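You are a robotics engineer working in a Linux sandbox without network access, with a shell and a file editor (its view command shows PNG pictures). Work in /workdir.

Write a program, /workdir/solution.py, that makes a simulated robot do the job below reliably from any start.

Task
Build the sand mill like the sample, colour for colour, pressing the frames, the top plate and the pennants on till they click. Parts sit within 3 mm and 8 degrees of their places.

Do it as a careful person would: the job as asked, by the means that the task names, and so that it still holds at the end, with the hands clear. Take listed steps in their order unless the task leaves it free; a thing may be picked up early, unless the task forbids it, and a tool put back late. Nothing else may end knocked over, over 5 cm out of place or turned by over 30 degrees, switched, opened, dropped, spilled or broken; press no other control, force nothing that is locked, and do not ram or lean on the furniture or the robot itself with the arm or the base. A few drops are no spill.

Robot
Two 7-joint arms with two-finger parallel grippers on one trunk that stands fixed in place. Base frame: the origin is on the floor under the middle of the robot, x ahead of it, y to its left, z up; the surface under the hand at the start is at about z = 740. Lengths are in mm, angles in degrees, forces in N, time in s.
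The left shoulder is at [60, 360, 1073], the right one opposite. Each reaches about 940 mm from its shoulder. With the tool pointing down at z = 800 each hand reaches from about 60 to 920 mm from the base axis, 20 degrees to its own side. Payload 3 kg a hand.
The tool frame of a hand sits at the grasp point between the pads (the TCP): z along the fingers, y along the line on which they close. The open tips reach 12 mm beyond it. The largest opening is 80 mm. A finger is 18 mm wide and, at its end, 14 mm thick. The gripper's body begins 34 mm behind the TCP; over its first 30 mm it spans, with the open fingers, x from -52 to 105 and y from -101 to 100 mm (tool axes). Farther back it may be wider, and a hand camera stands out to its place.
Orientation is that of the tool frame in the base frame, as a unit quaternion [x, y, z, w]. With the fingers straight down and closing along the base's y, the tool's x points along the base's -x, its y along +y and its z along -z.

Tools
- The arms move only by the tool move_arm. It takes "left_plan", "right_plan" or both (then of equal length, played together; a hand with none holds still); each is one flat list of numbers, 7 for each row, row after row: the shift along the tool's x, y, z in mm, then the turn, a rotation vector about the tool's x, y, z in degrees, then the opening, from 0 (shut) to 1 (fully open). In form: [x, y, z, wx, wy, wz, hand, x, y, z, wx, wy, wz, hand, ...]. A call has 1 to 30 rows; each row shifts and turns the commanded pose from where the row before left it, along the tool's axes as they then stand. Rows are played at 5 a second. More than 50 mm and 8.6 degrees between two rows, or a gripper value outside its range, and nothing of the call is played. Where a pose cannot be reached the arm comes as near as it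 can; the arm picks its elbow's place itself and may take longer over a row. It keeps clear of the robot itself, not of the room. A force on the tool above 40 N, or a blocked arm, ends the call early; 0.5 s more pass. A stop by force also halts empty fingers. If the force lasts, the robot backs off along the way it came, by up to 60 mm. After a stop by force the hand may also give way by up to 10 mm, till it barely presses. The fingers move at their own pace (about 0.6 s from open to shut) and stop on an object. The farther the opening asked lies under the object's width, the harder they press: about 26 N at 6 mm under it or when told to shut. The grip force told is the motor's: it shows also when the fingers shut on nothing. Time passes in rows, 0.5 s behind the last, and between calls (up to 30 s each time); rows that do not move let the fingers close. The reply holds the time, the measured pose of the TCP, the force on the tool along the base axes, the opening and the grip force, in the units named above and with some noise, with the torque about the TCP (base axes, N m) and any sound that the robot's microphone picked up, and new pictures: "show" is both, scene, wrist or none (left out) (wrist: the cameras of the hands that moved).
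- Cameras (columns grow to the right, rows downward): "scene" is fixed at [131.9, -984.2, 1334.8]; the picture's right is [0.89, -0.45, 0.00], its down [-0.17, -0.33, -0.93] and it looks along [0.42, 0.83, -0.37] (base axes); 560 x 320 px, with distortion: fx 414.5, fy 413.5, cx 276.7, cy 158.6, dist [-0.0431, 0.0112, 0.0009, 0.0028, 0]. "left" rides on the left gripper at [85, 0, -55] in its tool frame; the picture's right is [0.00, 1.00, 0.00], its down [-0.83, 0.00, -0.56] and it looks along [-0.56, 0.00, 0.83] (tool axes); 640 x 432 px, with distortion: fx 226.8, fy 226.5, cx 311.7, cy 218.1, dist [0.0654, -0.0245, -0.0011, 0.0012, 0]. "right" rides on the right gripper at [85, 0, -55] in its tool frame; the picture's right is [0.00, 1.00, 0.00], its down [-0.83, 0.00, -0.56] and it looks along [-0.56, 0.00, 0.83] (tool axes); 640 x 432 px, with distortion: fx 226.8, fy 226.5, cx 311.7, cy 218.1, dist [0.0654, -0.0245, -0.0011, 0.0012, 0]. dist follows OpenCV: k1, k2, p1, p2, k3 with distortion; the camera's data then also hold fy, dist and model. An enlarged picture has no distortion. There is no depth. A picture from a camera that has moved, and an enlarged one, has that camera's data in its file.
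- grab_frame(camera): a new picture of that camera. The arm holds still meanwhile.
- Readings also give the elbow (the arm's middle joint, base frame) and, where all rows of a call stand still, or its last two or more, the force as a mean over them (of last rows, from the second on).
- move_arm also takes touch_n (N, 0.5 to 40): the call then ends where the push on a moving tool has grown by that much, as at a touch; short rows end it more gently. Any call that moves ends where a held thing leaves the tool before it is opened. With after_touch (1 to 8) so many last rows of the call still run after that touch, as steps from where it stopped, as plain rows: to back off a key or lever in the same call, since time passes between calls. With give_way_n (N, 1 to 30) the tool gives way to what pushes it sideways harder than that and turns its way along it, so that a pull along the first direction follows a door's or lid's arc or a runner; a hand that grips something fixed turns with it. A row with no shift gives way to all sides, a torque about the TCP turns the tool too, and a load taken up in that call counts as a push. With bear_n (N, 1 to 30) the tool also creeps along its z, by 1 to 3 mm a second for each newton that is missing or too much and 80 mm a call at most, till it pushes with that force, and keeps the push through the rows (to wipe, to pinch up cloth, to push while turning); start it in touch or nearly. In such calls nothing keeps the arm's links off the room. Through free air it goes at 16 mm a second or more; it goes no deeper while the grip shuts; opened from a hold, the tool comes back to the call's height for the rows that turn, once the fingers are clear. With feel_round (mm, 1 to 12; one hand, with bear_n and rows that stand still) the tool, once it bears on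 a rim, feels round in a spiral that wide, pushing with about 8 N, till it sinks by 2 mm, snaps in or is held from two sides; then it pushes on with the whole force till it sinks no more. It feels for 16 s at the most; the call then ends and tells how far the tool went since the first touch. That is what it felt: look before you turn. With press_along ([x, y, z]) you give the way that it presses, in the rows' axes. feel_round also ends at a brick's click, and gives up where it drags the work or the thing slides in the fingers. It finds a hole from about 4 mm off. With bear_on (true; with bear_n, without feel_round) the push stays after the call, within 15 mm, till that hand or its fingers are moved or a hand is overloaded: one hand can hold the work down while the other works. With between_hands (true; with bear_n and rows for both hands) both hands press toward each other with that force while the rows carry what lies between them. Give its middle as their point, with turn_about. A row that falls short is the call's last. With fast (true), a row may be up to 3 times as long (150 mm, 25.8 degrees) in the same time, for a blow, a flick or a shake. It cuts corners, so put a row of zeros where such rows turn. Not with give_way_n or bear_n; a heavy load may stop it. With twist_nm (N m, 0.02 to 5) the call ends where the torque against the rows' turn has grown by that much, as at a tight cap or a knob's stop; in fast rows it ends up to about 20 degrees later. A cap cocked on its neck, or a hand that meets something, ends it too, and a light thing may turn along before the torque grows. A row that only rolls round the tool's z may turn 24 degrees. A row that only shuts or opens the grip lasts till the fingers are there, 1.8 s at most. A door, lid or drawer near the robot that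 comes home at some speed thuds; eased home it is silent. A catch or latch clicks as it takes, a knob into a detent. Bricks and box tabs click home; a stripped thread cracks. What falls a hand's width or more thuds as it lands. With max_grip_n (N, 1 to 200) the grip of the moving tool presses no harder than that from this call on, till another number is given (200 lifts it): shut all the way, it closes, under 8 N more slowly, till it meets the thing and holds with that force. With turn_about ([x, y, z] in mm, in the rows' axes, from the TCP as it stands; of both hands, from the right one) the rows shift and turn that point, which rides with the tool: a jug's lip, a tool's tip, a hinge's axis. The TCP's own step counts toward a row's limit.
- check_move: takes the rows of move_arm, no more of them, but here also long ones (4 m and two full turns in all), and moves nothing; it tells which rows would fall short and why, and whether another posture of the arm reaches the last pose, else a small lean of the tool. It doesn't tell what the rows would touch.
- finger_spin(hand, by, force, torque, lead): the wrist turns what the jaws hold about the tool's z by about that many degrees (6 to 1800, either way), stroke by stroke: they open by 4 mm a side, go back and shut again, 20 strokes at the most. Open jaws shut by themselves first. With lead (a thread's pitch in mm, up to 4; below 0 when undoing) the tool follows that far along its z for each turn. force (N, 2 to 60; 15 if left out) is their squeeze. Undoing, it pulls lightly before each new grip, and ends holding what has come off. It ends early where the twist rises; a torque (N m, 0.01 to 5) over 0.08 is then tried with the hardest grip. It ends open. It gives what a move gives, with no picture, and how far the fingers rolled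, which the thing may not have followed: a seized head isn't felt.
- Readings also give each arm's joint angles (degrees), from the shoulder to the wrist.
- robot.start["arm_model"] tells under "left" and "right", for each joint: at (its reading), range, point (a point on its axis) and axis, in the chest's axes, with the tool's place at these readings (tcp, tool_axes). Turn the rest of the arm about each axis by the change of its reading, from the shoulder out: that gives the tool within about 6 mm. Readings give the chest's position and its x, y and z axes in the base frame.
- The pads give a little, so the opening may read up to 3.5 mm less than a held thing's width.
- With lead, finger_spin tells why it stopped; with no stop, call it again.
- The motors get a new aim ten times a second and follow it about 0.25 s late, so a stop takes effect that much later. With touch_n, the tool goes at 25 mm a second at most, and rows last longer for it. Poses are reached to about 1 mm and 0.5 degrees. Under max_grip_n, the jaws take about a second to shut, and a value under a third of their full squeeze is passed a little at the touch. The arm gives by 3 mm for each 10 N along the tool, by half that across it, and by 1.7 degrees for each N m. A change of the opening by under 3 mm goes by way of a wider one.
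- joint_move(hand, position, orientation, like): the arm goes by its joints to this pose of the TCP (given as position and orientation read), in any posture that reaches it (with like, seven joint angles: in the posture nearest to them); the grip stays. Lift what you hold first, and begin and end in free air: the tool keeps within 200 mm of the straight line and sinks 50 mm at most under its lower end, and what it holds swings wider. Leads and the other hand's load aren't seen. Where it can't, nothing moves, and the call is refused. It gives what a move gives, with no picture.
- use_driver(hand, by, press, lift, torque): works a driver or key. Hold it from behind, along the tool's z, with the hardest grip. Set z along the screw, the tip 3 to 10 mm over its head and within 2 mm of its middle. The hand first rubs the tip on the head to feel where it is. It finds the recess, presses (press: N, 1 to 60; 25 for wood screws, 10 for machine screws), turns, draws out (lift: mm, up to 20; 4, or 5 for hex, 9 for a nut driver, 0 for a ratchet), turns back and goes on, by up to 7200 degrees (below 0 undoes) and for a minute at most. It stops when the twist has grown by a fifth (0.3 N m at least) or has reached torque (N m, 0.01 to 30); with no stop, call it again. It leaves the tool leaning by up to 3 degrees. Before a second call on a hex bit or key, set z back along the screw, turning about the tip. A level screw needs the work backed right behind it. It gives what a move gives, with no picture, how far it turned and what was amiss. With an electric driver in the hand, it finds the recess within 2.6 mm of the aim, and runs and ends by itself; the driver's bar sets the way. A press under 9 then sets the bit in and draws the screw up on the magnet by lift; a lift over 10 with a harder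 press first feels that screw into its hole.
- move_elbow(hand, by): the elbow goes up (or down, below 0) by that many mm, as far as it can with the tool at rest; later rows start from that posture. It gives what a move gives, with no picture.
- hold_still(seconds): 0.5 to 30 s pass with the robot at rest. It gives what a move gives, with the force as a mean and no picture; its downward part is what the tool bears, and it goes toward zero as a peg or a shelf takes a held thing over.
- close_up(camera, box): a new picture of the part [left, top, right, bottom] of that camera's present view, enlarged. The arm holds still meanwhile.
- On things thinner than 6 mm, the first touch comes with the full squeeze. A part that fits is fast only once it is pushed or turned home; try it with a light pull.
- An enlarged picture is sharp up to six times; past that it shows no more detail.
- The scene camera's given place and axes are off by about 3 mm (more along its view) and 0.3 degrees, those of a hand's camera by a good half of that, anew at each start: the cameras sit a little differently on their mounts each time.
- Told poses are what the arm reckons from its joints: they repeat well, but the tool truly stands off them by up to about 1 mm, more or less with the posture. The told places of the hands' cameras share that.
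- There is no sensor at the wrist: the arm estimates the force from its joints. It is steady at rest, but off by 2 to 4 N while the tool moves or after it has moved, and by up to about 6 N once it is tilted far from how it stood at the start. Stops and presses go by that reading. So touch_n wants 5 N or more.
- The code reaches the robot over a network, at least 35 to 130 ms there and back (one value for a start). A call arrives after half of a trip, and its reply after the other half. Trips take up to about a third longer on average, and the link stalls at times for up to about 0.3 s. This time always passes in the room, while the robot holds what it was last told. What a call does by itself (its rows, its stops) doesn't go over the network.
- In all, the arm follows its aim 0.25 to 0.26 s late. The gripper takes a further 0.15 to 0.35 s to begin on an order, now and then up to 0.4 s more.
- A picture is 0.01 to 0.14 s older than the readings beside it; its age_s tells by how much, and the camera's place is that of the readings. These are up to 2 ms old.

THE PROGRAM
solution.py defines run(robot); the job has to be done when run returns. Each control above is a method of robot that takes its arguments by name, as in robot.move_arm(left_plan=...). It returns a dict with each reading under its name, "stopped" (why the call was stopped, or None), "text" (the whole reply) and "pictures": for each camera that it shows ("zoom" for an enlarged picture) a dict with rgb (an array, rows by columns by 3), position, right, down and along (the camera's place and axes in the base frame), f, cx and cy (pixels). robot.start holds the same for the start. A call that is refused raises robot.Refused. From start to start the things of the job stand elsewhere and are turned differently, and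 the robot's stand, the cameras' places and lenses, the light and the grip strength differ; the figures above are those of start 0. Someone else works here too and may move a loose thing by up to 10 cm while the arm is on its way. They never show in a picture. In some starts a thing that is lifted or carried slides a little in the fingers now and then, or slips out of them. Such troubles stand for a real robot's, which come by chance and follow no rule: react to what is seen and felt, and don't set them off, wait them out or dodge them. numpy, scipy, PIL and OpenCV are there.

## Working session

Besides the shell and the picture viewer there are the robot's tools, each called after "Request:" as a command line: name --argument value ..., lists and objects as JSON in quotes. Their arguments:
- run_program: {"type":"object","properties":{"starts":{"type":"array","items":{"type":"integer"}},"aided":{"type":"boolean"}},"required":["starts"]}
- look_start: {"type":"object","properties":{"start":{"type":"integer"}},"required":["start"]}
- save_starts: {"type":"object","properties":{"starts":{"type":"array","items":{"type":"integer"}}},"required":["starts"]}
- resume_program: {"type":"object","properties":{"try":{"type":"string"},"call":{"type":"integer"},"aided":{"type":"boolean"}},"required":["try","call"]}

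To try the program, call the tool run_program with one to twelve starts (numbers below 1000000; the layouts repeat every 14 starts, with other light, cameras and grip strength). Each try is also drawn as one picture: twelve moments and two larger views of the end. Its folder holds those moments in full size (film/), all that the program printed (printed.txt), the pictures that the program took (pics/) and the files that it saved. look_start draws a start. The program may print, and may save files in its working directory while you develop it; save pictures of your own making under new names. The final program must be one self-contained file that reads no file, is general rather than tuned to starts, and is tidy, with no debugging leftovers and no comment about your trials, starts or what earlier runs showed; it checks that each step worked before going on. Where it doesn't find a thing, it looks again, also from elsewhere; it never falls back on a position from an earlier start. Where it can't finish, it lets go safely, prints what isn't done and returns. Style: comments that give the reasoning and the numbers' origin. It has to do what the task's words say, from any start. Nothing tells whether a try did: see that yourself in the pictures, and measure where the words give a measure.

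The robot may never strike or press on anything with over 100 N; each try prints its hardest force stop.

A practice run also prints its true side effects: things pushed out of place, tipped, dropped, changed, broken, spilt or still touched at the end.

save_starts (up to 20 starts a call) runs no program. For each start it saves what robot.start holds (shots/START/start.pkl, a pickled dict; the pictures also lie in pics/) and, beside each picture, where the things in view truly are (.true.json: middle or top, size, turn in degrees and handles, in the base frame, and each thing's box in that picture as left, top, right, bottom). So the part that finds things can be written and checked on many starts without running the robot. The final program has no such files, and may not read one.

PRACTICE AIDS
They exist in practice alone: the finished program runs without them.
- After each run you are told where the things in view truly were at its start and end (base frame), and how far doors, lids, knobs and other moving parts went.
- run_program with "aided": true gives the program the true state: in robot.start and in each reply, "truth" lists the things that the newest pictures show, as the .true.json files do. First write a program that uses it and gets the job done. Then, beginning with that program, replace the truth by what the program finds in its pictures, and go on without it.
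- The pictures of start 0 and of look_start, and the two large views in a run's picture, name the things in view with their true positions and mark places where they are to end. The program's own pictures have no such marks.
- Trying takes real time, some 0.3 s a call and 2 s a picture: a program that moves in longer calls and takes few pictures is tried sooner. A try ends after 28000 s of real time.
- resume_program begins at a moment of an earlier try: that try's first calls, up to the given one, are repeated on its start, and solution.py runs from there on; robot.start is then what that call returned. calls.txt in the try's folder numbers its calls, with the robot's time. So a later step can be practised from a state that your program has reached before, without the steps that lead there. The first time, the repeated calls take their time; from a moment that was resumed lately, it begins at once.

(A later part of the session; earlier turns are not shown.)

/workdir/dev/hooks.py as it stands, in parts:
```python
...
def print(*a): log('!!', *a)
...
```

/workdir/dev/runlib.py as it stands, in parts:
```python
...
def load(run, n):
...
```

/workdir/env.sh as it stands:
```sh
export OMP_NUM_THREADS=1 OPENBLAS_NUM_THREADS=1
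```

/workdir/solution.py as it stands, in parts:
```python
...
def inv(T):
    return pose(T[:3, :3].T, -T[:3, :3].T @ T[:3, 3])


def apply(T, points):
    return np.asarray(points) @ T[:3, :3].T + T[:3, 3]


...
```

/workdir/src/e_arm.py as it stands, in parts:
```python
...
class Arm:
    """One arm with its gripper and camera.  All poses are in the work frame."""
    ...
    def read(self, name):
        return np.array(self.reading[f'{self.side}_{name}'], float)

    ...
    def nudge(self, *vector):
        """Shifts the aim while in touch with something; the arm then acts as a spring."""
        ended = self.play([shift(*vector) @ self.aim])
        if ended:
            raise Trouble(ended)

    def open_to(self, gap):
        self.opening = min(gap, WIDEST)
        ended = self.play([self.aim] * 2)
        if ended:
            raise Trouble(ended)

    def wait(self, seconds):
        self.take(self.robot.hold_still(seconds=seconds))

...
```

```bash
cd /workdir && cat dev/hooks.py; cat dev/lg.sh; cat build.sh; cat dev/base.py; cat dev/ehead.py; ls dev runs
```

```text
# ---- development hooks (not part of the final program) ----
import time as _time, pickle as _pickle, traceback as _tb
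np.set_printoptions(precision=1, suppress=True, linewidth=200)
_S = dict(b=None, n=0, t=0, calls=0, t0=_time.process_time(), truth={})
_log = open('log.txt', 'w')
def log(*a): _log.write(f"[{_S['t']:.0f}s c{_S['calls']} p{_S['n']}] " + ' '.join(map(str, a)) + '\n'); _log.flush()
_print = print
def print(*a): log('!!', *a)
def fmt(T): return 'None' if T is None else f'{T[:3, 3]} y{heading(T[:3, 0]):.1f} t{angle(T[:3, 2], Z):.1f}'
def fmtt(T): return f'{T[:3, 3].round()} yaw{heading(-T[:3, 0]):.0f} pitch{np.degrees(np.arcsin(-T[2, 0])):.0f} roll{np.degrees(np.arcsin(T[2, 1])):.0f}'
def _wrap(cls, name):
    def deco(f):
        old = getattr(cls, name); setattr(cls, name, lambda self, *a, **k: f(old, self, *a, **k))
    return deco
@_wrap(Arm, 'take')
def _(old, self, reply):
    old(self, reply); _S['t'] = reply.get('time_s', _S['t']); _S['calls'] += 1
    if reply.get('heard'): log('  heard', reply['heard'])
    if reply.get('stopped') or 'out of reach' in reply['text']: log('  STOP', self.side, reply['stopped'], [v for k, v in reply.items() if 'reach' in k], fmtt(self.tool), self.read('joint angles'))
    if reply.get('truth') and reply.get('pictures'): _S['truth'] = reply['truth']
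    if f'{self.side}_joint angles' in reply: _Q.append((self.side, self.work, self.tool, self.read('joint angles'), self.read('elbow')))
_Q = []
@_wrap(Arm, 'short_at')
def _(old, self, poses):
    r = old(self, poses); _S['calls'] += 1
    if r is not None: log('  short at', r, 'of', len(poses), self.side, fmtt(poses[r]), 'cost', self.posture(poses[r][None])[0], 'twist %.0f' % self.twist(poses[r]), _S.get('why'))
    return r
@_wrap(View, '__init__')
def _(old, self, picture, camera, gains=1.0, hand=()):
    old(self, picture, camera, gains, hand); _S['n'] += 1; _S['view'] = self; b = _S['b']
    _pickle.dump(dict(pic={k: picture[k] for k in ('f', 'cx', 'cy')}, camera=camera, gains=gains, hand=[T for _, T in hand], work=b.arms[0].work, truth=_S['truth'],
                      poses=[p.pose for p in (b.foot, *b.parts)], done=[p.done for p in (b.foot, *b.parts)], load=b.load and b.parts.index(b.load), held=b.held), open(f"v{_S['n']:03d}.pkl", 'wb'))
def terr(part, T):
    if T is None or not _S['truth']: return ''
    c = apply(T, part.kind.shape.centre); W = inv(_S['b'].arms[0].work)
    e = [c - apply(W, t['centre']) for t in _S['truth'] if t['name'].startswith(part.colours[-1]) and t['name'].endswith(part.kind.name)]
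    return f'err{min(e, key=norm)}' if e else ''
@_wrap(Bench, 'identify')
def _(old, self, view, parts, near, reach):
    t = _time.process_time(); r = old(self, view, parts, near, reach); log('  identify', near.round(), reach, '->', r[2], '%.2f' % r[0], fmt(r[1]), terr(r[2], r[1]), '%.1fs' % (_time.process_time() - t)); return r
@_wrap(Bench, 'centre_on')
def _(old, self, foot): old(self, foot); log('foot', fmt(foot), 'mounts', *[(a.mount - CAMERA)[:3, 3] for a in self.arms])
@_wrap(Bench, 'read_sample')
def _(old, self): old(self); log('sample', *[p.colours[0] for p in self.parts[2:8]])
@_wrap(Bench, 'measure')
def _(old, self, part):
    P = part.pose; r = old(self, part); T = part.pose
    log('  measure', part, fmt(T), '' if T is None else f'moved{(T - P)[:3, 3]} s{likeness(_S["view"], part.kind, part.colours, T, self.things(part)):.2f}', terr(part, T)); return r
@_wrap(Bench, 'measure_held')
def _(old, self):
    P = self.held; r = old(self); part = self.load; T = alike(part.kind, self.held, P)
    log('  held d', (T - P)[:3, 3], P[:3, :3] @ turn_between(P, T), 'gap', self.arm.gap, f's{likeness(_S["view"], part.kind, part.colours, self.arm.tool @ self.held):.2f}', terr(part, self.arm.tool @ T)); return r
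@_wrap(Bench, 'measure_base')
def _(old, self, base):
    P = base.pose; r = old(self, base); o = self.things(base) + ([(self.load.kind.shape, self.arm.tool @ self.held)] if self.load else [])
    log('  base', base, fmt(base.pose), 'd', (base.pose - P)[:3, 3], 's%.2f' % (support(_S['view'], base.kind.shape, base.colours, base.pose, o) or -1), terr(base, base.pose)); return r
@_wrap(Builder, 'lower')
def _(old, self, kind, target):
    c = _S['calls']; r = old(self, kind, target); log('  lower', r, 'off', (self.arm.tool - target)[:3, 3], 'F', self.arm.read('ft_force'), 'calls', _S['calls'] - c); return r
@_wrap(Builder, 'carry_out')
def _(old, self, part, move):
    log('MOVE', part, 'seat' if move.seats else 'ASIDE', move.arm.side, 'cost %.1f w%.0f s%.0f' % (move.cost, move.width, move.slide), fmtt(move.pick), '->', fmtt(move.put)); return old(self, part, move)
@_wrap(Builder, '__init__')
def _(old, self, robot): _S['b'] = self; old(self, robot)
_run = run
def run(robot):
    cm = robot.check_move
    def check(**k):
        r = cm(**k); _S['why'] = r['text'][r['text'].find('('):][:110]; return r
    try: robot.check_move = check
    except Exception: pass
    try: _run(robot)
    except Exception: log('CRASH', _tb.format_exc())
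    log('END cpu %.0f' % (_time.process_time() - _S['t0'])); _pickle.dump(_Q, open('joints.pkl', 'wb'))
#!/bin/bash
# lg.sh RUN [pattern to drop]
grep -v -E "${2:-identify}" /workdir/runs/$1/log.txt | grep -v -E '^\s+[~^]+$|in <lambda>|old = getattr|, in _$' | sed -E 's/ +/ /g; s/\[ /[/g; s/ \]/]/g' | cut -c1-${W:-170}
#!/bin/bash
# build.sh [final]
cd /workdir; cat src/*.py > solution.py; [ "$1" = final ] || cat dev/hooks.py >> solution.py
python3 -c "import ast;ast.parse(open('solution.py').read())" && wc -l solution.py
import numpy as np, pickle, cv2
from scipy.spatial.transform import Rotation as Rot

CAM_P = np.array([85., 0, -55])
CAM_R = np.array([[0, 1, 0], [-0.8275, 0, -0.5615], [-0.5615, 0, 0.8275]]).T  # columns: right, down, along

class Bot:
    def __init__(s, robot):
        s.r = robot; s.last = robot.start; s.n = 0
        s.cmd = {h: s.pose(h) for h in ('left', 'right')}
        s.grip = {h: min(1, s.last[h + '_finger_gap'] / 80) for h in ('left', 'right')}
    def pose(s, h):
        return np.array(s.last[h + '_position'], float), Rot.from_quat(s.last[h + '_orientation']).as_matrix()
    def take(s, rep):
        d = dict(s.last); d.update(rep); s.last = d
        return rep
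    def rows(s, h, p, R, g, step=45, turn=8):
        p0, R0 = s.cmd[h]
        rv = Rot.from_matrix(R0.T @ R).as_rotvec()
        n = max(1, int(np.ceil(max(np.linalg.norm(p - p0) / step, np.degrees(np.linalg.norm(rv)) / turn))))
        out = []; Rc = R0
        for i in range(n):
            out.append(list(Rc.T @ (p - p0) / n) + list(np.degrees(rv) / n) + [g])
            Rc = Rc @ Rot.from_rotvec(rv / n).as_matrix()
        return out
    def go(s, h, p, R=None, g=None, step=45, turn=8, **kw):
        p = np.array(p, float)
        if R is None: R = s.cmd[h][1]
        if g is None: g = s.grip[h]
        s.grip[h] = g
        rows = s.rows(h, p, R, g, step, turn)
        for i in range(0, len(rows), 30):
            rep = s.take(s.r.move_arm(**{h + '_plan': [float(x) for r in rows[i:i + 30] for x in r]}, **kw))
            if rep['stopped']: break
        s.cmd[h] = (p, R)
        e = np.linalg.norm(s.pose(h)[0] - p)
        if rep['stopped'] or e > 3:
            print('go', h, p, 'stopped', rep['stopped'], 'err', round(e, 1))
        if rep['stopped'] or 'out of reach' in rep['text']: s.cmd[h] = s.pose(h)
        return rep
    def save(s, name, pic):
        pickle.dump(pic, open(name + '.pkl', 'wb'))
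        cv2.imwrite(name + '.png', pic['rgb'][..., ::-1])
    def shot(s, cam, name):
        rep = s.take(s.r.grab_frame(camera=cam)); pic = rep['pictures'][cam]
        pic['truth'] = rep.get('truth'); s.save(name, pic); return pic
    def zoom(s, cam, box, name):
        rep = s.take(s.r.close_up(camera=cam, box=[int(b) for b in box])); pic = rep['pictures']['zoom']
        pic['truth'] = rep.get('truth'); s.save(name, pic); return pic

def cam_pose(target, dist, az, el):
    """tool pose so that the camera looks at target along azimuth az, el degrees below level"""
    a, e = np.radians(az), np.radians(el)
    along = np.array([np.cos(a) * np.cos(e), np.sin(a) * np.cos(e), -np.sin(e)])
    right = np.array([-np.sin(a), np.cos(a), 0])
    down = np.cross(along, right)
    R = np.c_[right, down, along] @ CAM_R.T
    R = Rot.from_matrix(R).as_matrix()
    return np.array(target) - dist * along - R @ CAM_P, R

def down(yaw):
    return Rot.from_euler('z', yaw, degrees=True).as_matrix() @ np.diag([-1., 1, -1])

def proj(pic, P):
    d = np.atleast_2d(P) - pic['position']
    x, y = d @ pic['right'] / (d @ pic['along']), d @ pic['down'] / (d @ pic['along'])
    if 'dist' in pic and pic['dist'] is not None:
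        k1, k2, p1, p2, k3 = pic['dist']; r2 = x * x + y * y
        k = 1 + k1 * r2 + k2 * r2 ** 2 + k3 * r2 ** 3
        x, y = x * k + 2 * p1 * x * y + p2 * (r2 + 2 * x * x), y * k + p1 * (r2 + 2 * y * y) + 2 * p2 * x * y
    return np.c_[pic['cx'] + pic['f'] * x, pic['cy'] + pic.get('fy', pic['f']) * y]
def run(robot):
    b = Bot(robot); np.set_printoptions(precision=1, suppress=True)
    T = {t['name']: t for t in robot.start['truth']}
    S = np.array(T['sample mill']['centre']); yaw = T['sample mill']['yaw'] + 90
    Rw = Rot.from_euler('z', yaw - 90, degrees=True).as_matrix()
    F = S - Rw @ [190, 78, 0]; F[2] = 752
    W = lambda p: np.array(p, float) @ Rw.T + F
    h = 'left'
    b.go('right', [270, -340, 1080])
    def say(tag, rep):
        extra = [l for l in rep['text'].split('\n') if not l.startswith(('left_', 'right_', 'chest', 'time', 'truth', 'left joints', 'right joints'))]
        print(tag, 't', rep['time_s'], 'p', Rw.T @ (np.array(rep[h + '_position']) - F), 'F', rep[h + '_ft_force'], 'tq', rep[h + '_wrist_torque'], 'gap', rep[h + '_finger_gap'], rep[h + '_gripper_force'], rep['stopped'], {k: v for k, v in rep.items() if not k.startswith(('left_', 'right_', 'chest', 'time', 'truth', 'left j', 'right j', 'text', 'stop', 'pictures'))})
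    def where(name, tag=None):
        pic = b.shot(h, tag or 'tmp')
        for t in pic['truth']:
            if t['name'] == name:
                c = Rw.T @ (np.array(t['centre']) - F); print('   truth', name, c, (t['yaw'] - yaw + 90 + 180) % 360 - 180, t['tilt'], t['foot_top_z'])
                return c, (t['yaw'] - yaw + 90 + 90) % 180 - 90
    def still(n=3, **kw): return b.take(robot.move_arm(**{h + '_plan': [0, 0, 0, 0, 0, 0, b.grip[h]] * n}, **kw))
dev:
base.py
e1.py
e2.py
e3.py
e4.py
e5.py
ed.py
ehead.py
fing.py
fing2.py
hooks.py
layouts.py
lg.sh
lib.py
measure.py
mont.py
ortho.py
plan2.sh
refit.py
refit2.py
refit3.py
runlib.py
show.py
sim.py
t.py
tfind.py
tplan.py
tzoom.py

runs:
002_start1
003_start2
004_start0
004_start1
004_start10
004_start11
004_start12
004_start3
004_start4
004_start5
004_start6
004_start7
004_start8
004_start9
005_start2
006_start14
006_start15
006_start17
006_start18
006_start19
006_start21
006_start22
006_start24
006_start25
006_start26
007_start2
008_start2
009_start11
010_start2
011_start2
012_start1
012_start2
012_start3
013_start0
013_start1
013_start10
013_start3
013_start5
013_start8
```

```bash
cd /workdir && W=200 dev/lg.sh 013_start8 'identify|short at' | sed -n '1,75p'; sed -n '150,168p' runs/013_start8/calls.txt | cut -c1-250
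```

```text
[0s c10 p10] foot [716.1 80.8 -0.1] y-90.3 t0.0 mounts [0.1 0.7 2.2] [-0.2 -0.5 -0.7]
[13s c14 p11] foot [0.5 -2.9 2.3] y0.1 t4.4 mounts [0.1 0.7 2.2] [-0.2 -0.5 -0.7]
[77s c34 p28] sample blue yellow red pink green orange
[77s c38 p31] MOVE white pan ASIDE left cost 14.5 w50 s0 [30. -126. 19.] yaw91 pitch-9 roll-0 -> [31. -92. 17.] yaw-0 pitch-40 roll0
[84s c40 p32] measure white pan [29.2 -124.3 -1.2] y91.7 t27.9 moved[-0.8 -0.2 -0.7] s0.62 err[-1.6 -1. -1.1]
[91s c46 p33] held d [2.3 0.4 -1.1] [-4.3 0.8 -3.9] gap 49.4 s0.60 err[0.4 -2.5 1.3]
[95s c48 p34] held d [-3. -0.9 1.9] [4.4 -4.2 4.4] gap 49.4 s0.63 err[-1.5 -0.6 -0.5]
[101s c54 p35] measure white pan [22.6 -91.5 -0.1] y-179.7 t0.0 moved[-0.3 0.5 -0.7] s0.68 err[-2. -0.4 -0.1]
[101s c55 p35] MOVE white pan seat left cost 0.1 w50 s0 [23. -91. 18.] yaw0 pitch-0 roll0 -> [-20. 0. 23.] yaw-0 pitch-0 roll0
[105s c57 p36] measure white pan [23.7 -91.7 -0.5] y-179.7 t0.0 moved[1.1 -0.2 -0.4] s0.62 err[-0.9 -0.6 -0.5]
[111s c63 p37] held d [0.4 0.1 -0.] [-0.2 0.5 0.1] gap 49.2 s0.66 err[-0.9 0.5 -0.7]
[114s c65 p38] held d [0. 0. -0.1] [0. -0.1 -0.1] gap 49.2 s0.67 err[-0.6 0.2 -0.5]
[114s c66 p39] base teal foot [-0.4 1.6 -1.3] y0.3 t0.0 d [-0.4 1.6 -1.3] s0.79 err[-1.7 -0.3 -1.3]
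[123s c77 p39] lower True off [-0.6 0.3 1.] F [0.5 -0.3 2.9] calls 11
[131s c82 p40] STOP left None ['row 13 (row 13: joint 4 at its end (1 is at the shoulder); short by 12.0 mm and 2.0 degrees)'] [-242. -405. 71.] yaw82 pitch0 roll0 [-51.2 -57.5 94.2 173.8 90.4 57.1 -5
[131s c82 p40] !! purple pail: out of reach
[134s c84 p40] STOP left None ['row 1 (row 1: joint 4 at its end (1 is at the shoulder); short by 9.0 mm and 0.0 degrees)'] [-242. -403. 78.] yaw82 pitch0 roll0 [-49.6 -68.8 94.7 173.9 92.3 68.2 -51.6
[135s c85 p40] STOP left None ['row 1 (row 1: joint 4 at its end (1 is at the shoulder); short by 39.0 mm and 7.0 degrees)'] [-242. -403. 78.] yaw82 pitch-0 roll-0 [-50.5 -63.8 93.3 173.6 89.8 63.8 -5
[135s c85 p40] !! purple pail: out of reach
[137s c87 p40] STOP left None ['row 1 (row 1: joint 4 at its end (1 is at the shoulder); short by 8.0 mm and 0.0 degrees)'] [-242. -401. 85.] yaw82 pitch-0 roll-0 [-49.5 -71.9 93.3 173.6 91. 71.8 -51.
[137s c88 p40] MOVE blue frame seat left cost 18.3 w12 s-19 [51. 68. 33.] yaw-5 pitch20 roll-0 -> [9. -15. 56.] yaw90 pitch20 roll-0
[148s c90 p41] measure blue frame [73.4 115.4 -0.8] y85.1 t0.0 moved[1.7 0.6 -0.5] s0.78 err[0.5 -0.7 -0.8]
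[159s c99 p42] held d [-0.7 0.2 0.4] [-0.2 -0.4 0.1] gap 11.8 s0.65 err[0.6 0.4 -0.5]
[164s c101 p43] held d [0.2 -0.1 -0.1] [0. 0.1 -0.1] gap 11.8 s0.76 err[-0.2 -0.2 -1.7]
[164s c102 p44] base teal foot [0.8 1.7 -1.4] y0.9 t0.0 d [1.1 0.1 -0.2] s0.67 err[-0.5 -0.2 -1.4]
[170s c109 p44] heard snap
[170s c109 p44] lower True off [-0. 0.5 0.2] F [-2.9 -1.2 5.1] calls 7
[173s c113 p44] MOVE yellow wheel seat left cost 0.3 w76 s0 [-228. 2. 21.] yaw90 pitch-0 roll-0 -> [-19. 1. 55.] yaw91 pitch0 roll-0
[178s c115 p45] measure yellow wheel [-227.3 2.4 17.5] y-179.7 t1.8 moved[0.5 0.6 -0.5] s0.78 err[0.4 -0.6 -0.5]
[185s c121 p46] held d [-0.2 0.1 0.] [0.8 0. -0.1] gap 75.1 s0.77 err[0.1 -0.7 -1.2]
[188s c123 p47] held d [0. -0. 0.2] [-0.1 -0. 0.] gap 75.1 s0.77 err[0.4 -0.9 -0.4]
[188s c124 p48] base blue frame [-19.3 1.2 23.2] y0.9 t0.0 d [-0.1 -0.1 0.6] s0.84 err[0.4 -0.5 -0.8]
[200s c138 p48] lower True off [0.5 -0.3 0.] F [-1.7 -0.3 6.7] calls 14
[203s c143 p49] MOVE red frame seat left cost 2.2 w70 s0 [-136. 81. 45.] yaw71 pitch-10 roll0 -> [-19. 2. 122.] yaw91 pitch-10 roll-0
[208s c145 p50] measure red frame [-134.9 79.5 -0.8] y161.1 t0.0 moved[1.4 -0.7 0.9] s0.80 err[0. -0.8 -0.8]
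[214s c151 p51] held d [-1.1 -0. 0.6] [0.2 0.1 -0.3] gap 69.6 s0.79 err[-0.3 -0.8 -0.5]
[217s c153 p52] held d [-0. -0. 0.1] [0. 0. 0.] gap 69.6 s0.79 err[0.4 -0.6 -1.2]
[217s c154 p53] base blue frame [-19.3 1.2 23.3] y1.0 t0.0 d [0. -0.1 0.1] s0.78 err[0.4 -0.6 -0.7]
[223s c161 p53] heard snap, pop
[226s c165 p53] lower False off [0.3 0.6 -0.2] F [-5. 1.1 16.] calls 11
[228s c168 p54] held d [0. 0. -0.] [-0. -0.1 0.] gap 69.6 s0.77 err[0.1 -0.7 -1.]
[228s c169 p55] base blue frame [-19.3 1.2 23.3] y1.0 t0.0 d [0. 0. 0.] s0.07 err[-0.6 -0.6 -40.7]
[237s c180 p55] lower False off [0.5 0.5 -0.2] F [-4.4 1.4 16.7] calls 11
[240s c183 p56] held d [0. -0. 0.] [0. 0. 0.] gap 69.6 s0.77 err[-0.3 -0.6 -0.4]
[240s c184 p57] base blue frame [-19.3 1.2 23.3] y1.0 t0.0 d [0. 0. 0.] s0.07 err[-0.6 -0.6 -40.7]
[252s c197 p57] lower False off [-0.2 1.2 -0.2] F [-2.7 0.7 17.4] calls 13
[255s c200 p58] held d [-0.1 -0. -0.] [0. -0.1 0.] gap 69.6 s0.77 err[-0.1 -0.3 -1.]
[255s c201 p59] base blue frame [-19.3 1.2 23.3] y1.0 t0.0 d [0. 0. 0.] s0.07 err[0.4 -0.6 -40.7]
[262s c207 p59] lower False off [1.2 0.4 5.8] F [-0.7 -0.7 7.8] calls 6
[263s c208 p59] !! red frame: it would not go home
[271s c212 p60] held d [-0.2 -0.1 -0.2] [0.2 -0.2 0.2] gap 69.6 s0.75 err[0.3 0.2 -0.8]
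[272s c213 p60] STOP left stopped in row 3 (left hand): the force on the tool passed its limit at 40 N (the readings are from after the stop); the commanded pose is now the measured one [] [-126. 78. 
[274s c215 p61] held d [1.4 -0.2 -5.8] [0.3 0. -0.] gap 69.8 s0.67 err[0.5 -0.4 -0.8]
[276s c216 p61] STOP left stopped in row 3 (left hand): the force on the tool passed its limit at 40 N (the readings are from after the stop); the commanded pose is now the measured one [] [-126. 77. 
[281s c218 p62] held d [0. 0.1 -0.9] [-0.1 -0.3 -0.] gap 69.8 s0.76 err[0.3 -0.5 -1.1]
[282s c219 p62] STOP left stopped in row 3 (left hand): the force on the tool passed its limit at 42 N (the readings are from after the stop); the commanded pose is now the measured one [] [143. -30. 
[288s c221 p63] held d [-0. 0.3 -0.9] [-0.4 -0.2 -0.1] gap 69.8 s0.70 err[0.4 0. -0.5]
[289s c222 p63] STOP left stopped in row 3 (left hand): the force on the tool passed its limit at 40 N (the readings are from after the stop); the commanded pose is now the measured one [] [-128. 76. 
[291s c224 p64] held d [1.1 -0. -1.1] [0.1 2.4 0.4] gap 69.8 s0.66 err[0.3 -0.3 -1.]
[293s c225 p64] STOP left stopped in row 3 (left hand): the force on the tool passed its limit at 49 N (the readings are from after the stop); the commanded pose is now the measured one [] [-126. 77. 
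[297s c227 p65] held d [1.2 0.1 -12.5] [-0.1 10.1 -0.3] gap 69.6 s0.67 err[0.2 -0.1 -1.]
[299s c228 p65] STOP left stopped in row 6 (left hand): the force on the tool passed its limit at 59 N (the readings are from after the stop); the commanded pose is now the measured one [] [14. -85. 7
[303s c230 p66] held d [0.9 -0. 0.3] [-0. 1.3 0.1] gap 69.6 s0.36 err[0.7 1.1 -1.]
[306s c232 p66] STOP left stopped in row 4 (left hand): the force on the tool passed its limit at 41 N (the readings are from after the stop); the commanded pose is now the measured one [] [96. -110. 
[311s c234 p66] STOP left None ['row 7 (row 7: joint 3, 6 at its end (1 is at the shoulder); short by 11.0 mm and 7.0 degrees)'] [143. -108. 70.] yaw96 pitch37 roll-3 [-120.7 -60.1 163.4 68.2 151.6 -3
[312s c235 p66] STOP left None ['row 2 (row 2: joint 3, 5, 6 at its end (1 is at the shoulder); short by 41.0 mm and 9.0 degrees)'] [102. -112. 70.] yaw93 pitch30 roll-1 [-126.1 -55.5 164.7 73.1 162.4
[313s c236 p66] STOP left None ['row 1 (row 1: joint 3, 5, 6 at its end (1 is at the shoulder); short by 21.0 mm and 3.0 degrees)'] [80. -113. 69.] yaw93 pitch30 roll-1 [-126.9 -52.7 164.6 78.4 161.8 
[314s c237 p66] STOP left None ['row 1 (row 1: joint 3, 5, 6 at its end (1 is at the shoulder); short by 27.0 mm and 5.0 degrees)'] [76. -112. 69.] yaw93 pitch30 roll-1 [-127.1 -52.3 164.6 79. 161.7 -
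[315s c238 p66] STOP left None ['row 1 (row 1: joint 3, 5, 6 at its end (1 is at the shoulder); short by 11.0 mm and 7.0 degrees)'] [75. -112. 69.] yaw94 pitch29 roll-1 [-127.6 -52.5 164.8 78.4 162.3 
[316s c239 p66] STOP left None ['row 2 (row 2: joint 3, 5, 6 at its end (1 is at the shoulder); short by 30.0 mm and 6.0 degrees)'] [77. -113. 74.] yaw93 pitch29 roll-0 [-127.4 -52.6 164.8 77.7 162.3 
[317s c240 p66] STOP left None ['row 2 (row 2: joint 3, 5, 6 at its end (1 is at the shoulder); short by 27.0 mm and 7.0 degrees)'] [66. -118. 74.] yaw93 pitch29 roll0 [-127.3 -50.9 164.5 80.8 162. -3
[318s c241 p66] STOP left None ['row 2 (row 2: joint 3, 5, 6 at its end (1 is at the shoulder); short by 21.0 mm and 4.0 degrees)'] [57. -115. 99.] yaw91 pitch29 roll1 [-128.4 -47.2 164.9 82.9 162. -3
[319s c242 p66] STOP left None ['row 1 (row 1: joint 3, 5 at its end (1 is at the shoulder); short by 21.0 mm and 3.0 degrees)'] [35. -118. 99.] yaw92 pitch28 roll1 [-129.5 -45. 164.8 86.9 162.1 -30.2
[319s c242 p66] !! red frame: it was not found
[323s c245 p66] STOP left None ['row 2 (row 2: joint 3, 5, 6 at its end (1 is at the shoulder); short by 43.0 mm and 6.0 degrees)'] [37. -119. 127.] yaw92 pitch28 roll1 [-129.6 -42.3 164.7 86.7 162.8 
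150 214.1 s move_arm
151 214.1 s close_up
152 217.0 s move_arm
153 217.1 s close_up
154 217.3 s close_up
155 218.5 s move_arm
156 219.3 s move_arm
157 220.0 s move_arm
158 220.8 s move_arm
159 221.6 s move_arm
160 222.3 s move_arm
161 223.1 s move_arm
162 223.8 s move_arm
163 224.6 s move_arm
164 225.3 s move_arm
165 226.1 s move_arm
166 227.3 s move_arm
167 228.4 s move_arm
168 228.4 s close_up
```

```bash
cd /workdir && cat src/a_geometry.py | head -120; cat src/d_find.py
```

```text
"""Builds the toy sand mill like its sample.

Every part is found by fitting a small solid model to the hand cameras' pictures.  A grasp is then
chosen that suits both the place where the part lies and its seat on the mill; where there is none,
the part is first set down on a free spot in a better pose.  Before a part is seated, it and the mill
are measured again with the same camera, so that slips in the fingers and camera errors cancel.

Lengths are in mm, angles in degrees, forces in N.  Poses are 4 x 4 matrices.
"""
import collections
import contextlib
import functools
import itertools
import re

import cv2
import numpy as np
from scipy.ndimage import maximum_filter1d
from scipy.spatial import ConvexHull, Delaunay
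from scipy.spatial.transform import Rotation

# ----------------------------------------------------------------------------------------------
# Poses
# ----------------------------------------------------------------------------------------------

X, Y, Z = np.eye(3)


def pose(rotation=None, position=(0, 0, 0)):
    T = np.eye(4)
    if rotation is not None:
        T[:3, :3] = rotation
    T[:3, 3] = position
    return T


def shift(*vector):
    return pose(position=np.ravel(vector))


def rotation_by(vector):
    """Rotation matrix of a rotation vector in radians."""
    return cv2.Rodrigues(np.asarray(vector, float))[0]


def turn(axis, degrees):
    return pose(rotation_by(np.radians(degrees) * np.asarray(axis)))


def inv(T):
    return pose(T[:3, :3].T, -T[:3, :3].T @ T[:3, 3])


def apply(T, points):
    return np.asarray(points) @ T[:3, :3].T + T[:3, 3]


def norm(v):
    v = np.asarray(v)
    return np.sqrt(np.einsum('...i,...i', v, v))


def unit(v):
    v = np.asarray(v, float)
    return v / np.maximum(norm(v), 1e-9)[..., None]


def angle(a, b):
    return float(np.degrees(np.arccos(np.clip(unit(a) @ unit(b), -1, 1))))


def turn_between(A, B):
    """Rotation vector, in degrees and in the axes of A, that leads from A to B."""
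    return Rotation.from_matrix(A[:3, :3].T @ B[:3, :3]).as_rotvec(degrees=True)


def swing(a, b):
    """The least rotation that takes direction a to direction b."""
    axis = np.cross(a, b)
    if norm(axis) < 1e-6:
        axis = np.cross(a, X if abs(a[0]) < 0.9 else Y)
    return turn(unit(axis), angle(a, b))


def about(point, T):
    return shift(point) @ T @ shift(-np.asarray(point))


def blend(A, B, share):
    step = rotation_by(np.radians(turn_between(A, B)) * share)
    return pose(A[:3, :3] @ step, A[:3, 3] + share * (B[:3, 3] - A[:3, 3]))


def heading(v):
    return float(np.degrees(np.arctan2(v[1], v[0])))


def wrap(degrees):
    return (degrees + 180) % 360 - 180


# ----------------------------------------------------------------------------------------------
# Solid models.  A solid is a stack of closed rings of points, capped at both ends.
# ----------------------------------------------------------------------------------------------

def prism(outline, low, high, axis=2):
    """An anticlockwise outline, in the two axes that follow `axis`, drawn out along that axis."""
    rings = np.array([[(a, b, h) for a, b in outline] for h in (low, high)], float)
    return np.roll(rings, axis + 1, axis=2)


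def block(x, y, z):
    (x0, x1), (y0, y1) = sorted(x), sorted(y)
    return prism([(x0, y0), (x1, y0), (x1, y1), (x0, y1)], *sorted(z))


def lathe(profile, at=(0, 0), axis=2, sides=32):
    """A turned body; the (radius, height) profile runs up the outside, then down the inside."""
    a = np.arange(sides) * 2 * np.pi / sides
    rings = np.array([np.c_[at[0] + r * np.cos(a), at[1] + r * np.sin(a), np.full(sides, h)]


# ----------------------------------------------------------------------------------------------
# Finding the parts
# ----------------------------------------------------------------------------------------------

RESTING = (20, 20, 0.7, 15, 15, 30)                  # freedoms of a thing that lies on the floor,
STANDING = (20, 20, 0.3, 0.05, 0.05, 30)             # that stands flat on it
ROLLING = (20, 20, 0.3, 0.5, 0.5, 30)                # and of a wheel with its axle level
UPRIGHT = [(0,), (15, 30)]                           # tilts to look for, in groups
TOPPLED = [(45, 60, 75, 90, 105), (120, 135, 150, 165, 180)]
SURE, LIKELY = 0.6, 0.4      # likeness: a part in its true pose gets 0.6 to 0.9, another part under 0.3


def first(pair):
    return pair[0]


def attitudes(kind, tilts):
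    """Rotations, some 15 degrees apart, of a part whose z axis is tilted by these angles."""
    if kind is WHEEL:                                # it rolls, so there the axle's slope counts
        return [(turn(Z, yaw) @ turn(Y, tilt) @ turn(X, roll))[:3, :3] for tilt in tilts if tilt <= 90
                for yaw in range(0, 360 if tilt else 180, 12) for roll in (0, 20, 40)]
    spins = [0] if kind.axis is not None else range(0, 360 // len(kind.likes),
                                                     24 if kind is PENNANT else 10)
    rotations = []
    for tilt in tilts:
        for way in np.linspace(0, 360, max(1, round(30 * np.sin(np.radians(tilt)))), endpoint=False):
            lean = turn(turn(Z, way)[:3, 0], tilt)
            rotations += [(lean @ turn(Z, spin))[:3, :3] for spin in spins]
    return rotations


def alike(kind, T, reference):
    """Of the poses in which the part looks the same as in T, the one nearest to the reference."""
    options = [T @ L for L in kind.likes]
    if kind.axis is not None:
        axis = reference[:3, :3] @ kind.axis
        options = [pose((swing(axis, P[:3, :3] @ kind.axis) @ reference)[:3, :3], T[:3, 3])
                   for P in options]
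    return min(options, key=lambda P: norm(turn_between(reference, P)))


def close_to(kind, A, B, distance, degrees):
    apart = norm(apply(A, kind.shape.centre) - apply(B, kind.shape.centre))
    return apart < distance and norm(turn_between(alike(kind, A, B), B)) < degrees


def gap_below(kind, T):
    """How far the part is above the board or the table (below zero: sunk into them)."""
    points = apply(T, kind.shape.points)
    return float((points[:, 2] - floor_z(points, -2)).min())


def lean_of(kind, T):
    return abs(90 - angle(T[:3, 0], Z)) if kind is WHEEL else angle(T[:3, 2], Z)


def levelled(kind, T):
    """The part turned upright about its middle; a wheel, till its axle is level."""
    axis, level = (T[:3, 0], unit(T[:3, 0] * (1, 1, 0))) if kind is WHEEL else (T[:3, 2], Z)
    return about(apply(T, kind.shape.centre), swing(axis, level)) @ T


def landed(kind, T, eye):
    """The part slid along the line of sight till it rests on the floor."""
    ray = unit(apply(T, kind.shape.centre) - eye)
    low, high = -90, 90
    for _ in range(10):
        middle = (low + high) / 2
        low, high = (middle, high) if gap_below(kind, shift(middle * ray) @ T) > 0 else (low, middle)
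    return shift(low * ray) @ T


def likeness(view, kind, colours, T, others=()):
    """How well a part in this pose explains the picture, from 0 to 1.

    Its edges and its colours must be there, and there should be no other strong edges within its
    outline, nor more of its colour right outside.
    """
    shape = kind.shape
    score = support(view, shape, colours, T, others)
    if not score:
        return 0.0
    points = apply(T, shape.points)
    seen = view.in_sight(points, others)
    for k, colour in enumerate(colours):
        pixels = view.project(points[seen & (kind.paint == k)])
        if len(pixels):
            tint = cv2.dilate(view.tint((colour,)), np.ones((3, 3), np.uint8))
            score *= ramp(sample(tint, pixels[None]).mean(), 0.1, 0.75)

    centre = apply(T, shape.centre)
    rim = np.ones((2 * int(max(2, view.scale(centre))) + 1,) * 2, np.uint8)
    offsets = [(thing, apply(thing[1], thing[0].centre) - view.eye) for thing in list(others)]
    nearby = [(thing, offset) for thing, offset in offsets
              if norm(np.cross(unit(centre - view.eye), offset)) < thing[0].radius + shape.radius]
    in_front = [thing for thing, offset in nearby if norm(offset) < norm(centre - view.eye)]
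    mask = view.outline([(shape, T)])
    within = mask > cv2.dilate(view.outline(view.hand + in_front), rim)
    known = mask | view.outline(view.hand + [thing for thing, _ in nearby])
    around = cv2.dilate(mask, rim, iterations=3) > cv2.dilate(known, rim)
    if 'white' not in colours and around.any():
        score *= 1 - min(1, 2 * view.tint(colours)[around].mean())
    drawn = np.zeros_like(mask)
    index = shape.edges_seen(apply(inv(T), view.eye))[0]
    half = shape.tangent[index] * shape.length[index, None] / 2
    lines = view.project(apply(T, np.stack([shape.edge[index] - half, shape.edge[index] + half], 1)))
    cv2.polylines(drawn, np.round(lines).astype(np.int32), False, 1, len(rim) + 1)
    strong = view.strength(np.hypot(*(norm(s[within]) for s in view.slopes))) ** 4
    stray = strong[drawn[within] == 0].sum() / (strong.sum() + 0.03 * within.sum() + 1)
    return float(score * (1 - 0.7 * stray))


def settle(view, kind, colours, T, others):
    """Refines a loose part's pose.  One picture tells little of distance and tilt, so poses in
    which it rests on the floor, or even stands flat, are tried as well and are favoured."""
    shape, fine = kind.shape, (2, 1.2, 0.8, 0.6, 0.6)
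    resting = fit(view, shape, colours, landed(kind, T, view.eye), others, RESTING, fine)
    options = [(-0.06, fit(view, shape, colours, T, others, FREE, fine)), (0, resting)]
    if lean_of(kind, resting) < 15:
        flat = landed(kind, levelled(kind, resting), view.eye)
        options.append((0.04, fit(view, shape, colours, flat, others,
                                  ROLLING if kind is WHEEL else STANDING, (3, *fine))))
    return max(((likeness(view, kind, colours, P, others) + favour
                 + 0.03 * min(0, gap_below(kind, P) + 4), P) for favour, P in options), key=first)


def best_fits(view, shape, colours, guesses, others, freedom=FREE):
    fits = [fit(view, shape, colours, T, others, freedom) for T in guesses]
    return sorted(fits, key=lambda T: -(support(view, shape, colours, T, others) or 0))


def recognise(view, kind, colours, near, others, tilts, reach):
    """The likeness and the best pose of such a part near this point."""
    best = (0.0, None)
    for group in tilts:
        guesses = sweep(view, kind.shape, colours, near, attitudes(kind, group), reach)
        tried = []
        for T in best_fits(view, kind.shape, colours, guesses[:3 + 2 * len(group)], ()):
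            if len(tried) < 2 and not any(close_to(kind, T, U, 4, 10) for U in tried):
                tried.append(T)
                best = max(best, settle(view, kind, colours, T, others), key=first)
    return best


def spots(view, colour, others):
    """Points where the picture shows a colour that no known thing accounts for; the plainest first."""
    scale = view.scale(view.on_level(view.size / 2, 0))
    cue = view.tint((colour,)).copy()
    if colour == 'white':                            # white plastic is only a little brighter than the board
        grey = view.rgb.min(axis=2)
        board = view.outline([(BOARDS, pose())]) > 0
        plain = np.float32(board & (cue > 0.5))
        for _ in range(3):
            usual = smooth(grey * plain, 30 * scale) / (smooth(plain, 30 * scale) + 1e-6)
            plain *= np.abs(grey - usual) < 0.12 * usual
        cue[board] *= ramp(grey / (usual + 1), 1.08, 1.2)[board]
        cue *= view.outline([(TABLE_TOP, pose())])
    rim = np.ones((2 * int(2.5 * scale) + 1,) * 2, np.uint8)
    cue[cv2.dilate(view.outline(view.hand + list(others)), rim) > 0] = 0
    cue = smooth(cue, 13 * scale)[::4, ::4]
    rows, columns = np.nonzero((cue == cv2.dilate(cue, np.ones((7, 7)))) & (cue > 0.01))
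    order = np.argsort(-cue[rows, columns])
    return [view.on_level(4.0 * np.array([columns[k], rows[k]]), 15) for k in order]


def on_table(point):
    return (point[:2] > TABLE[0] - 20).all() and point[1] < TABLE[1, 1] + 50
```

```bash
cd /workdir && . ./env.sh && python3 - <<'E'
import pickle, numpy as np
np.set_printoptions(precision=2, suppress=True)
Q=pickle.load(open('runs/013_start8/joints.pkl','rb'))
for i,(s,w,t,j,e) in enumerate(Q):
    if abs(t[0,3]+19)<4 and abs(t[1,3])<5 and 118<t[2,3]<140 and i<165: print(i,t[:3,3], t[:3,2], t[:3,1])
print(repr(Q[150][1]))
E
ls runs/013_start8 | head -20; ls runs/013_start8/pics | head -3; cat dev/e5.py | head -30
```

```text
71 [-20.2    1.66 125.3 ] [ 0.01  0.01 -1.  ] [-1.   -0.02 -0.01]
96 [-19.39   0.36 133.2 ] [ 0.   -0.17 -0.99] [-1.   -0.01 -0.  ]
97 [-18.89   0.46 130.5 ] [-0.01 -0.17 -0.99] [-1.   -0.01  0.01]
98 [-19.29   0.56 127.2 ] [-0.01 -0.17 -0.99] [-1.   -0.01  0.01]
99 [-18.89   0.46 125.  ] [-0.01 -0.17 -0.99] [-1.   -0.01  0.01]
100 [-18.99   0.36 124.1 ] [-0.01 -0.17 -0.99] [-1.   -0.01  0.01]
101 [-18.99   0.46 123.7 ] [-0.01 -0.17 -0.99] [-1.   -0.01  0.01]
102 [-18.79   0.66 122.6 ] [-0.   -0.17 -0.98] [-1.   -0.01  0.  ]
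103 [-18.89   0.76 122.6 ] [-0.   -0.17 -0.98] [-1.   -0.01  0.  ]
104 [-18.79   0.96 122.5 ] [-0.   -0.17 -0.98] [-1.   -0.01  0.  ]
105 [-18.8    1.06 122.5 ] [-0.   -0.17 -0.98] [-1.   -0.01  0.  ]
106 [-18.9    1.26 122.4 ] [-0.   -0.18 -0.98] [-1.   -0.01  0.  ]
109 [-20.2    1.06 133.6 ] [ 0.   -0.17 -0.99] [-1.   -0.01  0.  ]
110 [-18.7    1.26 131.  ] [-0.01 -0.17 -0.99] [-1.   -0.01  0.01]
111 [-18.49   0.96 128.  ] [-0.01 -0.17 -0.99] [-1.   -0.01  0.01]
112 [-18.59   0.96 125.  ] [-0.01 -0.17 -0.99] [-1.   -0.01  0.01]
113 [-18.6    1.06 123.8 ] [-0.01 -0.17 -0.99] [-1.   -0.01  0.01]
114 [-18.6    1.06 123.6 ] [-0.01 -0.17 -0.99] [-1.   -0.01  0.01]
115 [-18.59   0.86 122.5 ] [-0.   -0.17 -0.98] [-1.   -0.01  0.  ]
116 [-18.79   0.86 122.5 ] [-0.   -0.17 -0.98] [-1.   -0.01  0.  ]
117 [-18.8    1.06 122.4 ] [-0.   -0.17 -0.98] [-1.   -0.01  0.  ]
118 [-18.7    1.16 122.4 ] [-0.   -0.17 -0.98] [-1.   -0.01  0.  ]
119 [-18.7    1.26 122.4 ] [-0.   -0.17 -0.98] [-1.   -0.01  0.  ]
122 [-18.89  -1.44 133.4 ] [-0.   -0.17 -0.99] [-1.   -0.02  0.  ]
123 [-19.29  -1.14 130.9 ] [-0.   -0.17 -0.99] [-1.   -0.01  0.  ]
124 [-19.99  -1.14 128.7 ] [ 0.   -0.17 -0.99] [-1.   -0.01  0.  ]
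125 [-19.89  -1.04 128.6 ] [-0.   -0.17 -0.99] [-1.   -0.01  0.  ]
126 [-19.29  -1.14 126.7 ] [-0.   -0.17 -0.99] [-1.   -0.01  0.  ]
127 [-19.39  -0.14 124.4 ] [-0.   -0.17 -0.99] [-1.   -0.01  0.  ]
128 [-19.19  -0.44 123.8 ] [-0.   -0.17 -0.99] [-1.   -0.01  0.  ]
129 [-19.09  -0.44 123.5 ] [-0.01 -0.17 -0.99] [-1.   -0.01  0.01]
130 [-19.49  -0.44 122.5 ] [-0.   -0.17 -0.99] [-1.   -0.01  0.  ]
131 [-19.49  -0.24 122.4 ] [-0.   -0.17 -0.98] [-1.   -0.01  0.  ]
132 [-19.49  -0.14 122.4 ] [-0.   -0.17 -0.98] [-1.   -0.01  0.  ]
133 [-19.39  -0.14 122.4 ] [-0.   -0.17 -0.98] [-1.   -0.01  0.  ]
134 [-19.39  -0.04 122.4 ] [-0.   -0.18 -0.98] [-1.   -0.01  0.  ]
137 [-19.2    2.46 133.4 ] [ 0.01 -0.17 -0.99] [-1.   -0.02 -0.  ]
138 [-19.     2.36 130.1 ] [-0.   -0.17 -0.99] [-1.   -0.02  0.01]
139 [-18.8    2.66 128.7 ] [-0.   -0.17 -0.99] [-1.   -0.02  0.  ]
140 [-18.8    2.96 128.5 ] [-0.   -0.17 -0.99] [-1.   -0.02  0.  ]
141 [-17.9    3.07 128.5 ] [ 0.   -0.17 -0.99] [-1.   -0.02  0.  ]
142 [-18.     3.16 128.4 ] [ 0.   -0.17 -0.99] [-1.   -0.02  0.  ]
array([[ -0.  ,   1.  ,   0.  , 713.17],
       [ -1.  ,  -0.  ,   0.  ,  80.31],
       [  0.  ,   0.  ,   1.  , 752.  ],
       [  0.  ,   0.  ,   0.  ,   1.  ]])
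calls.txt
film
film.png
joints.pkl
log.txt
pics
printed.txt
solution.py
v001.pkl
v002.pkl
v003.pkl
v004.pkl
v005.pkl
v006.pkl
v007.pkl
v008.pkl
v009.pkl
v010.pkl
v011.pkl
v012.pkl
000_left.json
000_left.png
000_right.json
def run(robot):
    b = Bot(robot); np.set_printoptions(precision=1, suppress=True)
    T = {t['name']: t for t in robot.start['truth']}
    S = np.array(T['sample mill']['centre']); yaw = T['sample mill']['yaw'] + 90
    Rw = Rot.from_euler('z', yaw - 90, degrees=True).as_matrix()
    F = S - Rw @ [190, 78, 0]; F[2] = 752
    W = lambda p: np.array(p, float) @ Rw.T + F
    h = 'left'
    b.go('right', [270, -340, 1080])
    def say(tag, rep):
        extra = [l for l in rep['text'].split('\n') if not l.startswith(('left_', 'right_', 'chest', 'time', 'truth', 'left joints', 'right joints'))]
        print(tag, 't', rep['time_s'], 'p', Rw.T @ (np.array(rep[h + '_position']) - F), 'F', rep[h + '_ft_force'], 'tq', rep[h + '_wrist_torque'], 'gap', rep[h + '_finger_gap'], rep[h + '_gripper_force'], rep['stopped'], ' | '.join(extra)[:400], [k for k in rep if not k.startswith(('left_', 'right_', 'chest', 'time', 'truth', 'left j', 'text', 'stopped', 'pictures'))])
    def where(name, tag=None):
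        pic = b.shot(h, tag or 'tmp')
        for t in pic['truth']:
            if t['name'] == name:
                c = Rw.T @ (np.array(t['centre']) - F); print('   truth', name, c, (t['yaw'] - yaw + 90 + 180) % 360 - 180, t['tilt'], t['foot_top_z'])
                return c, (t['yaw'] - yaw + 90 + 90) % 180 - 90
    def still(n=3, **kw): return b.take(robot.move_arm(**{h + '_plan': [0, 0, 0, 0, 0, 0, b.grip[h]] * n}, **kw))
    for k, (fr, wh) in enumerate((('red frame', 'orange mill wheel'), ('green frame', 'yellow mill wheel'))):
        z0 = 22 + 50 * k
        c = Rw.T @ (np.array(T[fr]['centre']) - F)
        b.go(h, W([c[0], c[1] - 20, 200]), down(yaw)); c, a = where(fr)
        b.go(h, W([c[0], c[1], 90]), down(yaw + a)); c, a = where(fr)
        b.go(h, W([c[0], c[1], 34]), down(yaw + a), step=20)
        say('grip', b.go(h, W([c[0], c[1], 34]), g=0))
        say('lift', b.go(h, W([c[0], c[1], z0 + 110]))); where(fr, f'held{k}')
        b.go(h, W([-20, 0, z0 + 110]), down(yaw))
        say('above', b.go(h, W([-20, 0, z0 + 34 + 10]))); where(fr, f'above{k}')
        if k == 0:
```

```bash
cd /workdir && cat > dev/xhead.py <<'E'

np.set_printoptions(precision=2, suppress=True, linewidth=200)
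def rig(robot, side, work):
    arm = Arm(robot, side, np.array(work)); arm.opening = 0 if arm.read('gripper_force') > 3 else arm.gap
    old = arm.take
    def take(reply):
        old(reply); arm.last = reply
    arm.take = take
    def say(tag=''):
        r = arm.last; T = arm.tool; R = inv(arm.work)[:3, :3]
        print(tag, T[:3, 3].round(1), 'lag %.1f' % (T - arm.aim)[2, 3], 'F', (R @ arm.read('ft_force')).round(1), 'M', R @ arm.read('wrist_torque'), 'g', arm.gap, r.get('heard') or '', r['stopped'] or '')
    def truth(*names):
        r = robot.grab_frame(camera='scene'); arm.take(r); W = inv(arm.work)
        r2 = robot.grab_frame(camera=side)
        seen = {t['name']: t for t in r['truth'] + r2['truth']}
        for n in names:
            for t in seen.values():
                if n in t['name']: print('    ', t['name'], apply(W, t['centre']).round(1), 'yaw', t['yaw'], 'tilt', t['tilt'])
    return arm, say, truth
E
cat > dev/xbuild.sh <<'E'
#!/bin/bash
# xbuild.sh RUN experiment.py
cd /workdir; . ./env.sh
cat src/a_*.py src/b_*.py src/c_*.py src/d_*.py > solution.py
sed -e "s/self.lens = .*/self.lens = None/" -e "s/model = robot.start\['arm_model'\]\[side\]/return/" src/e_arm.py >> solution.py
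cat dev/xhead.py >> solution.py
python3 -c "import pickle;print('WORK =', pickle.load(open('runs/$1/joints.pkl','rb'))[-1][1].tolist())" >> solution.py
cat $2 >> solution.py
E
chmod +x dev/xbuild.sh
cat > dev/x1.py <<'E'
def run(robot):
    arm, say, truth = rig(robot, 'left', WORK)
    truth('foot', 'blue frame', 'red frame')
    for k in range(16):
        arm.nudge(0, 0, -0.4); say(k)
        if arm.last.get('heard'): truth('foot', 'blue frame', 'red frame'); break
    arm.wait(1); say('wait')
    arm.open_to(80); say('open'); arm.wait(1); say('wait')
    truth('foot', 'blue frame', 'red frame')
E
dev/xbuild.sh 013_start8 dev/x1.py
```

```text
(no output)
```

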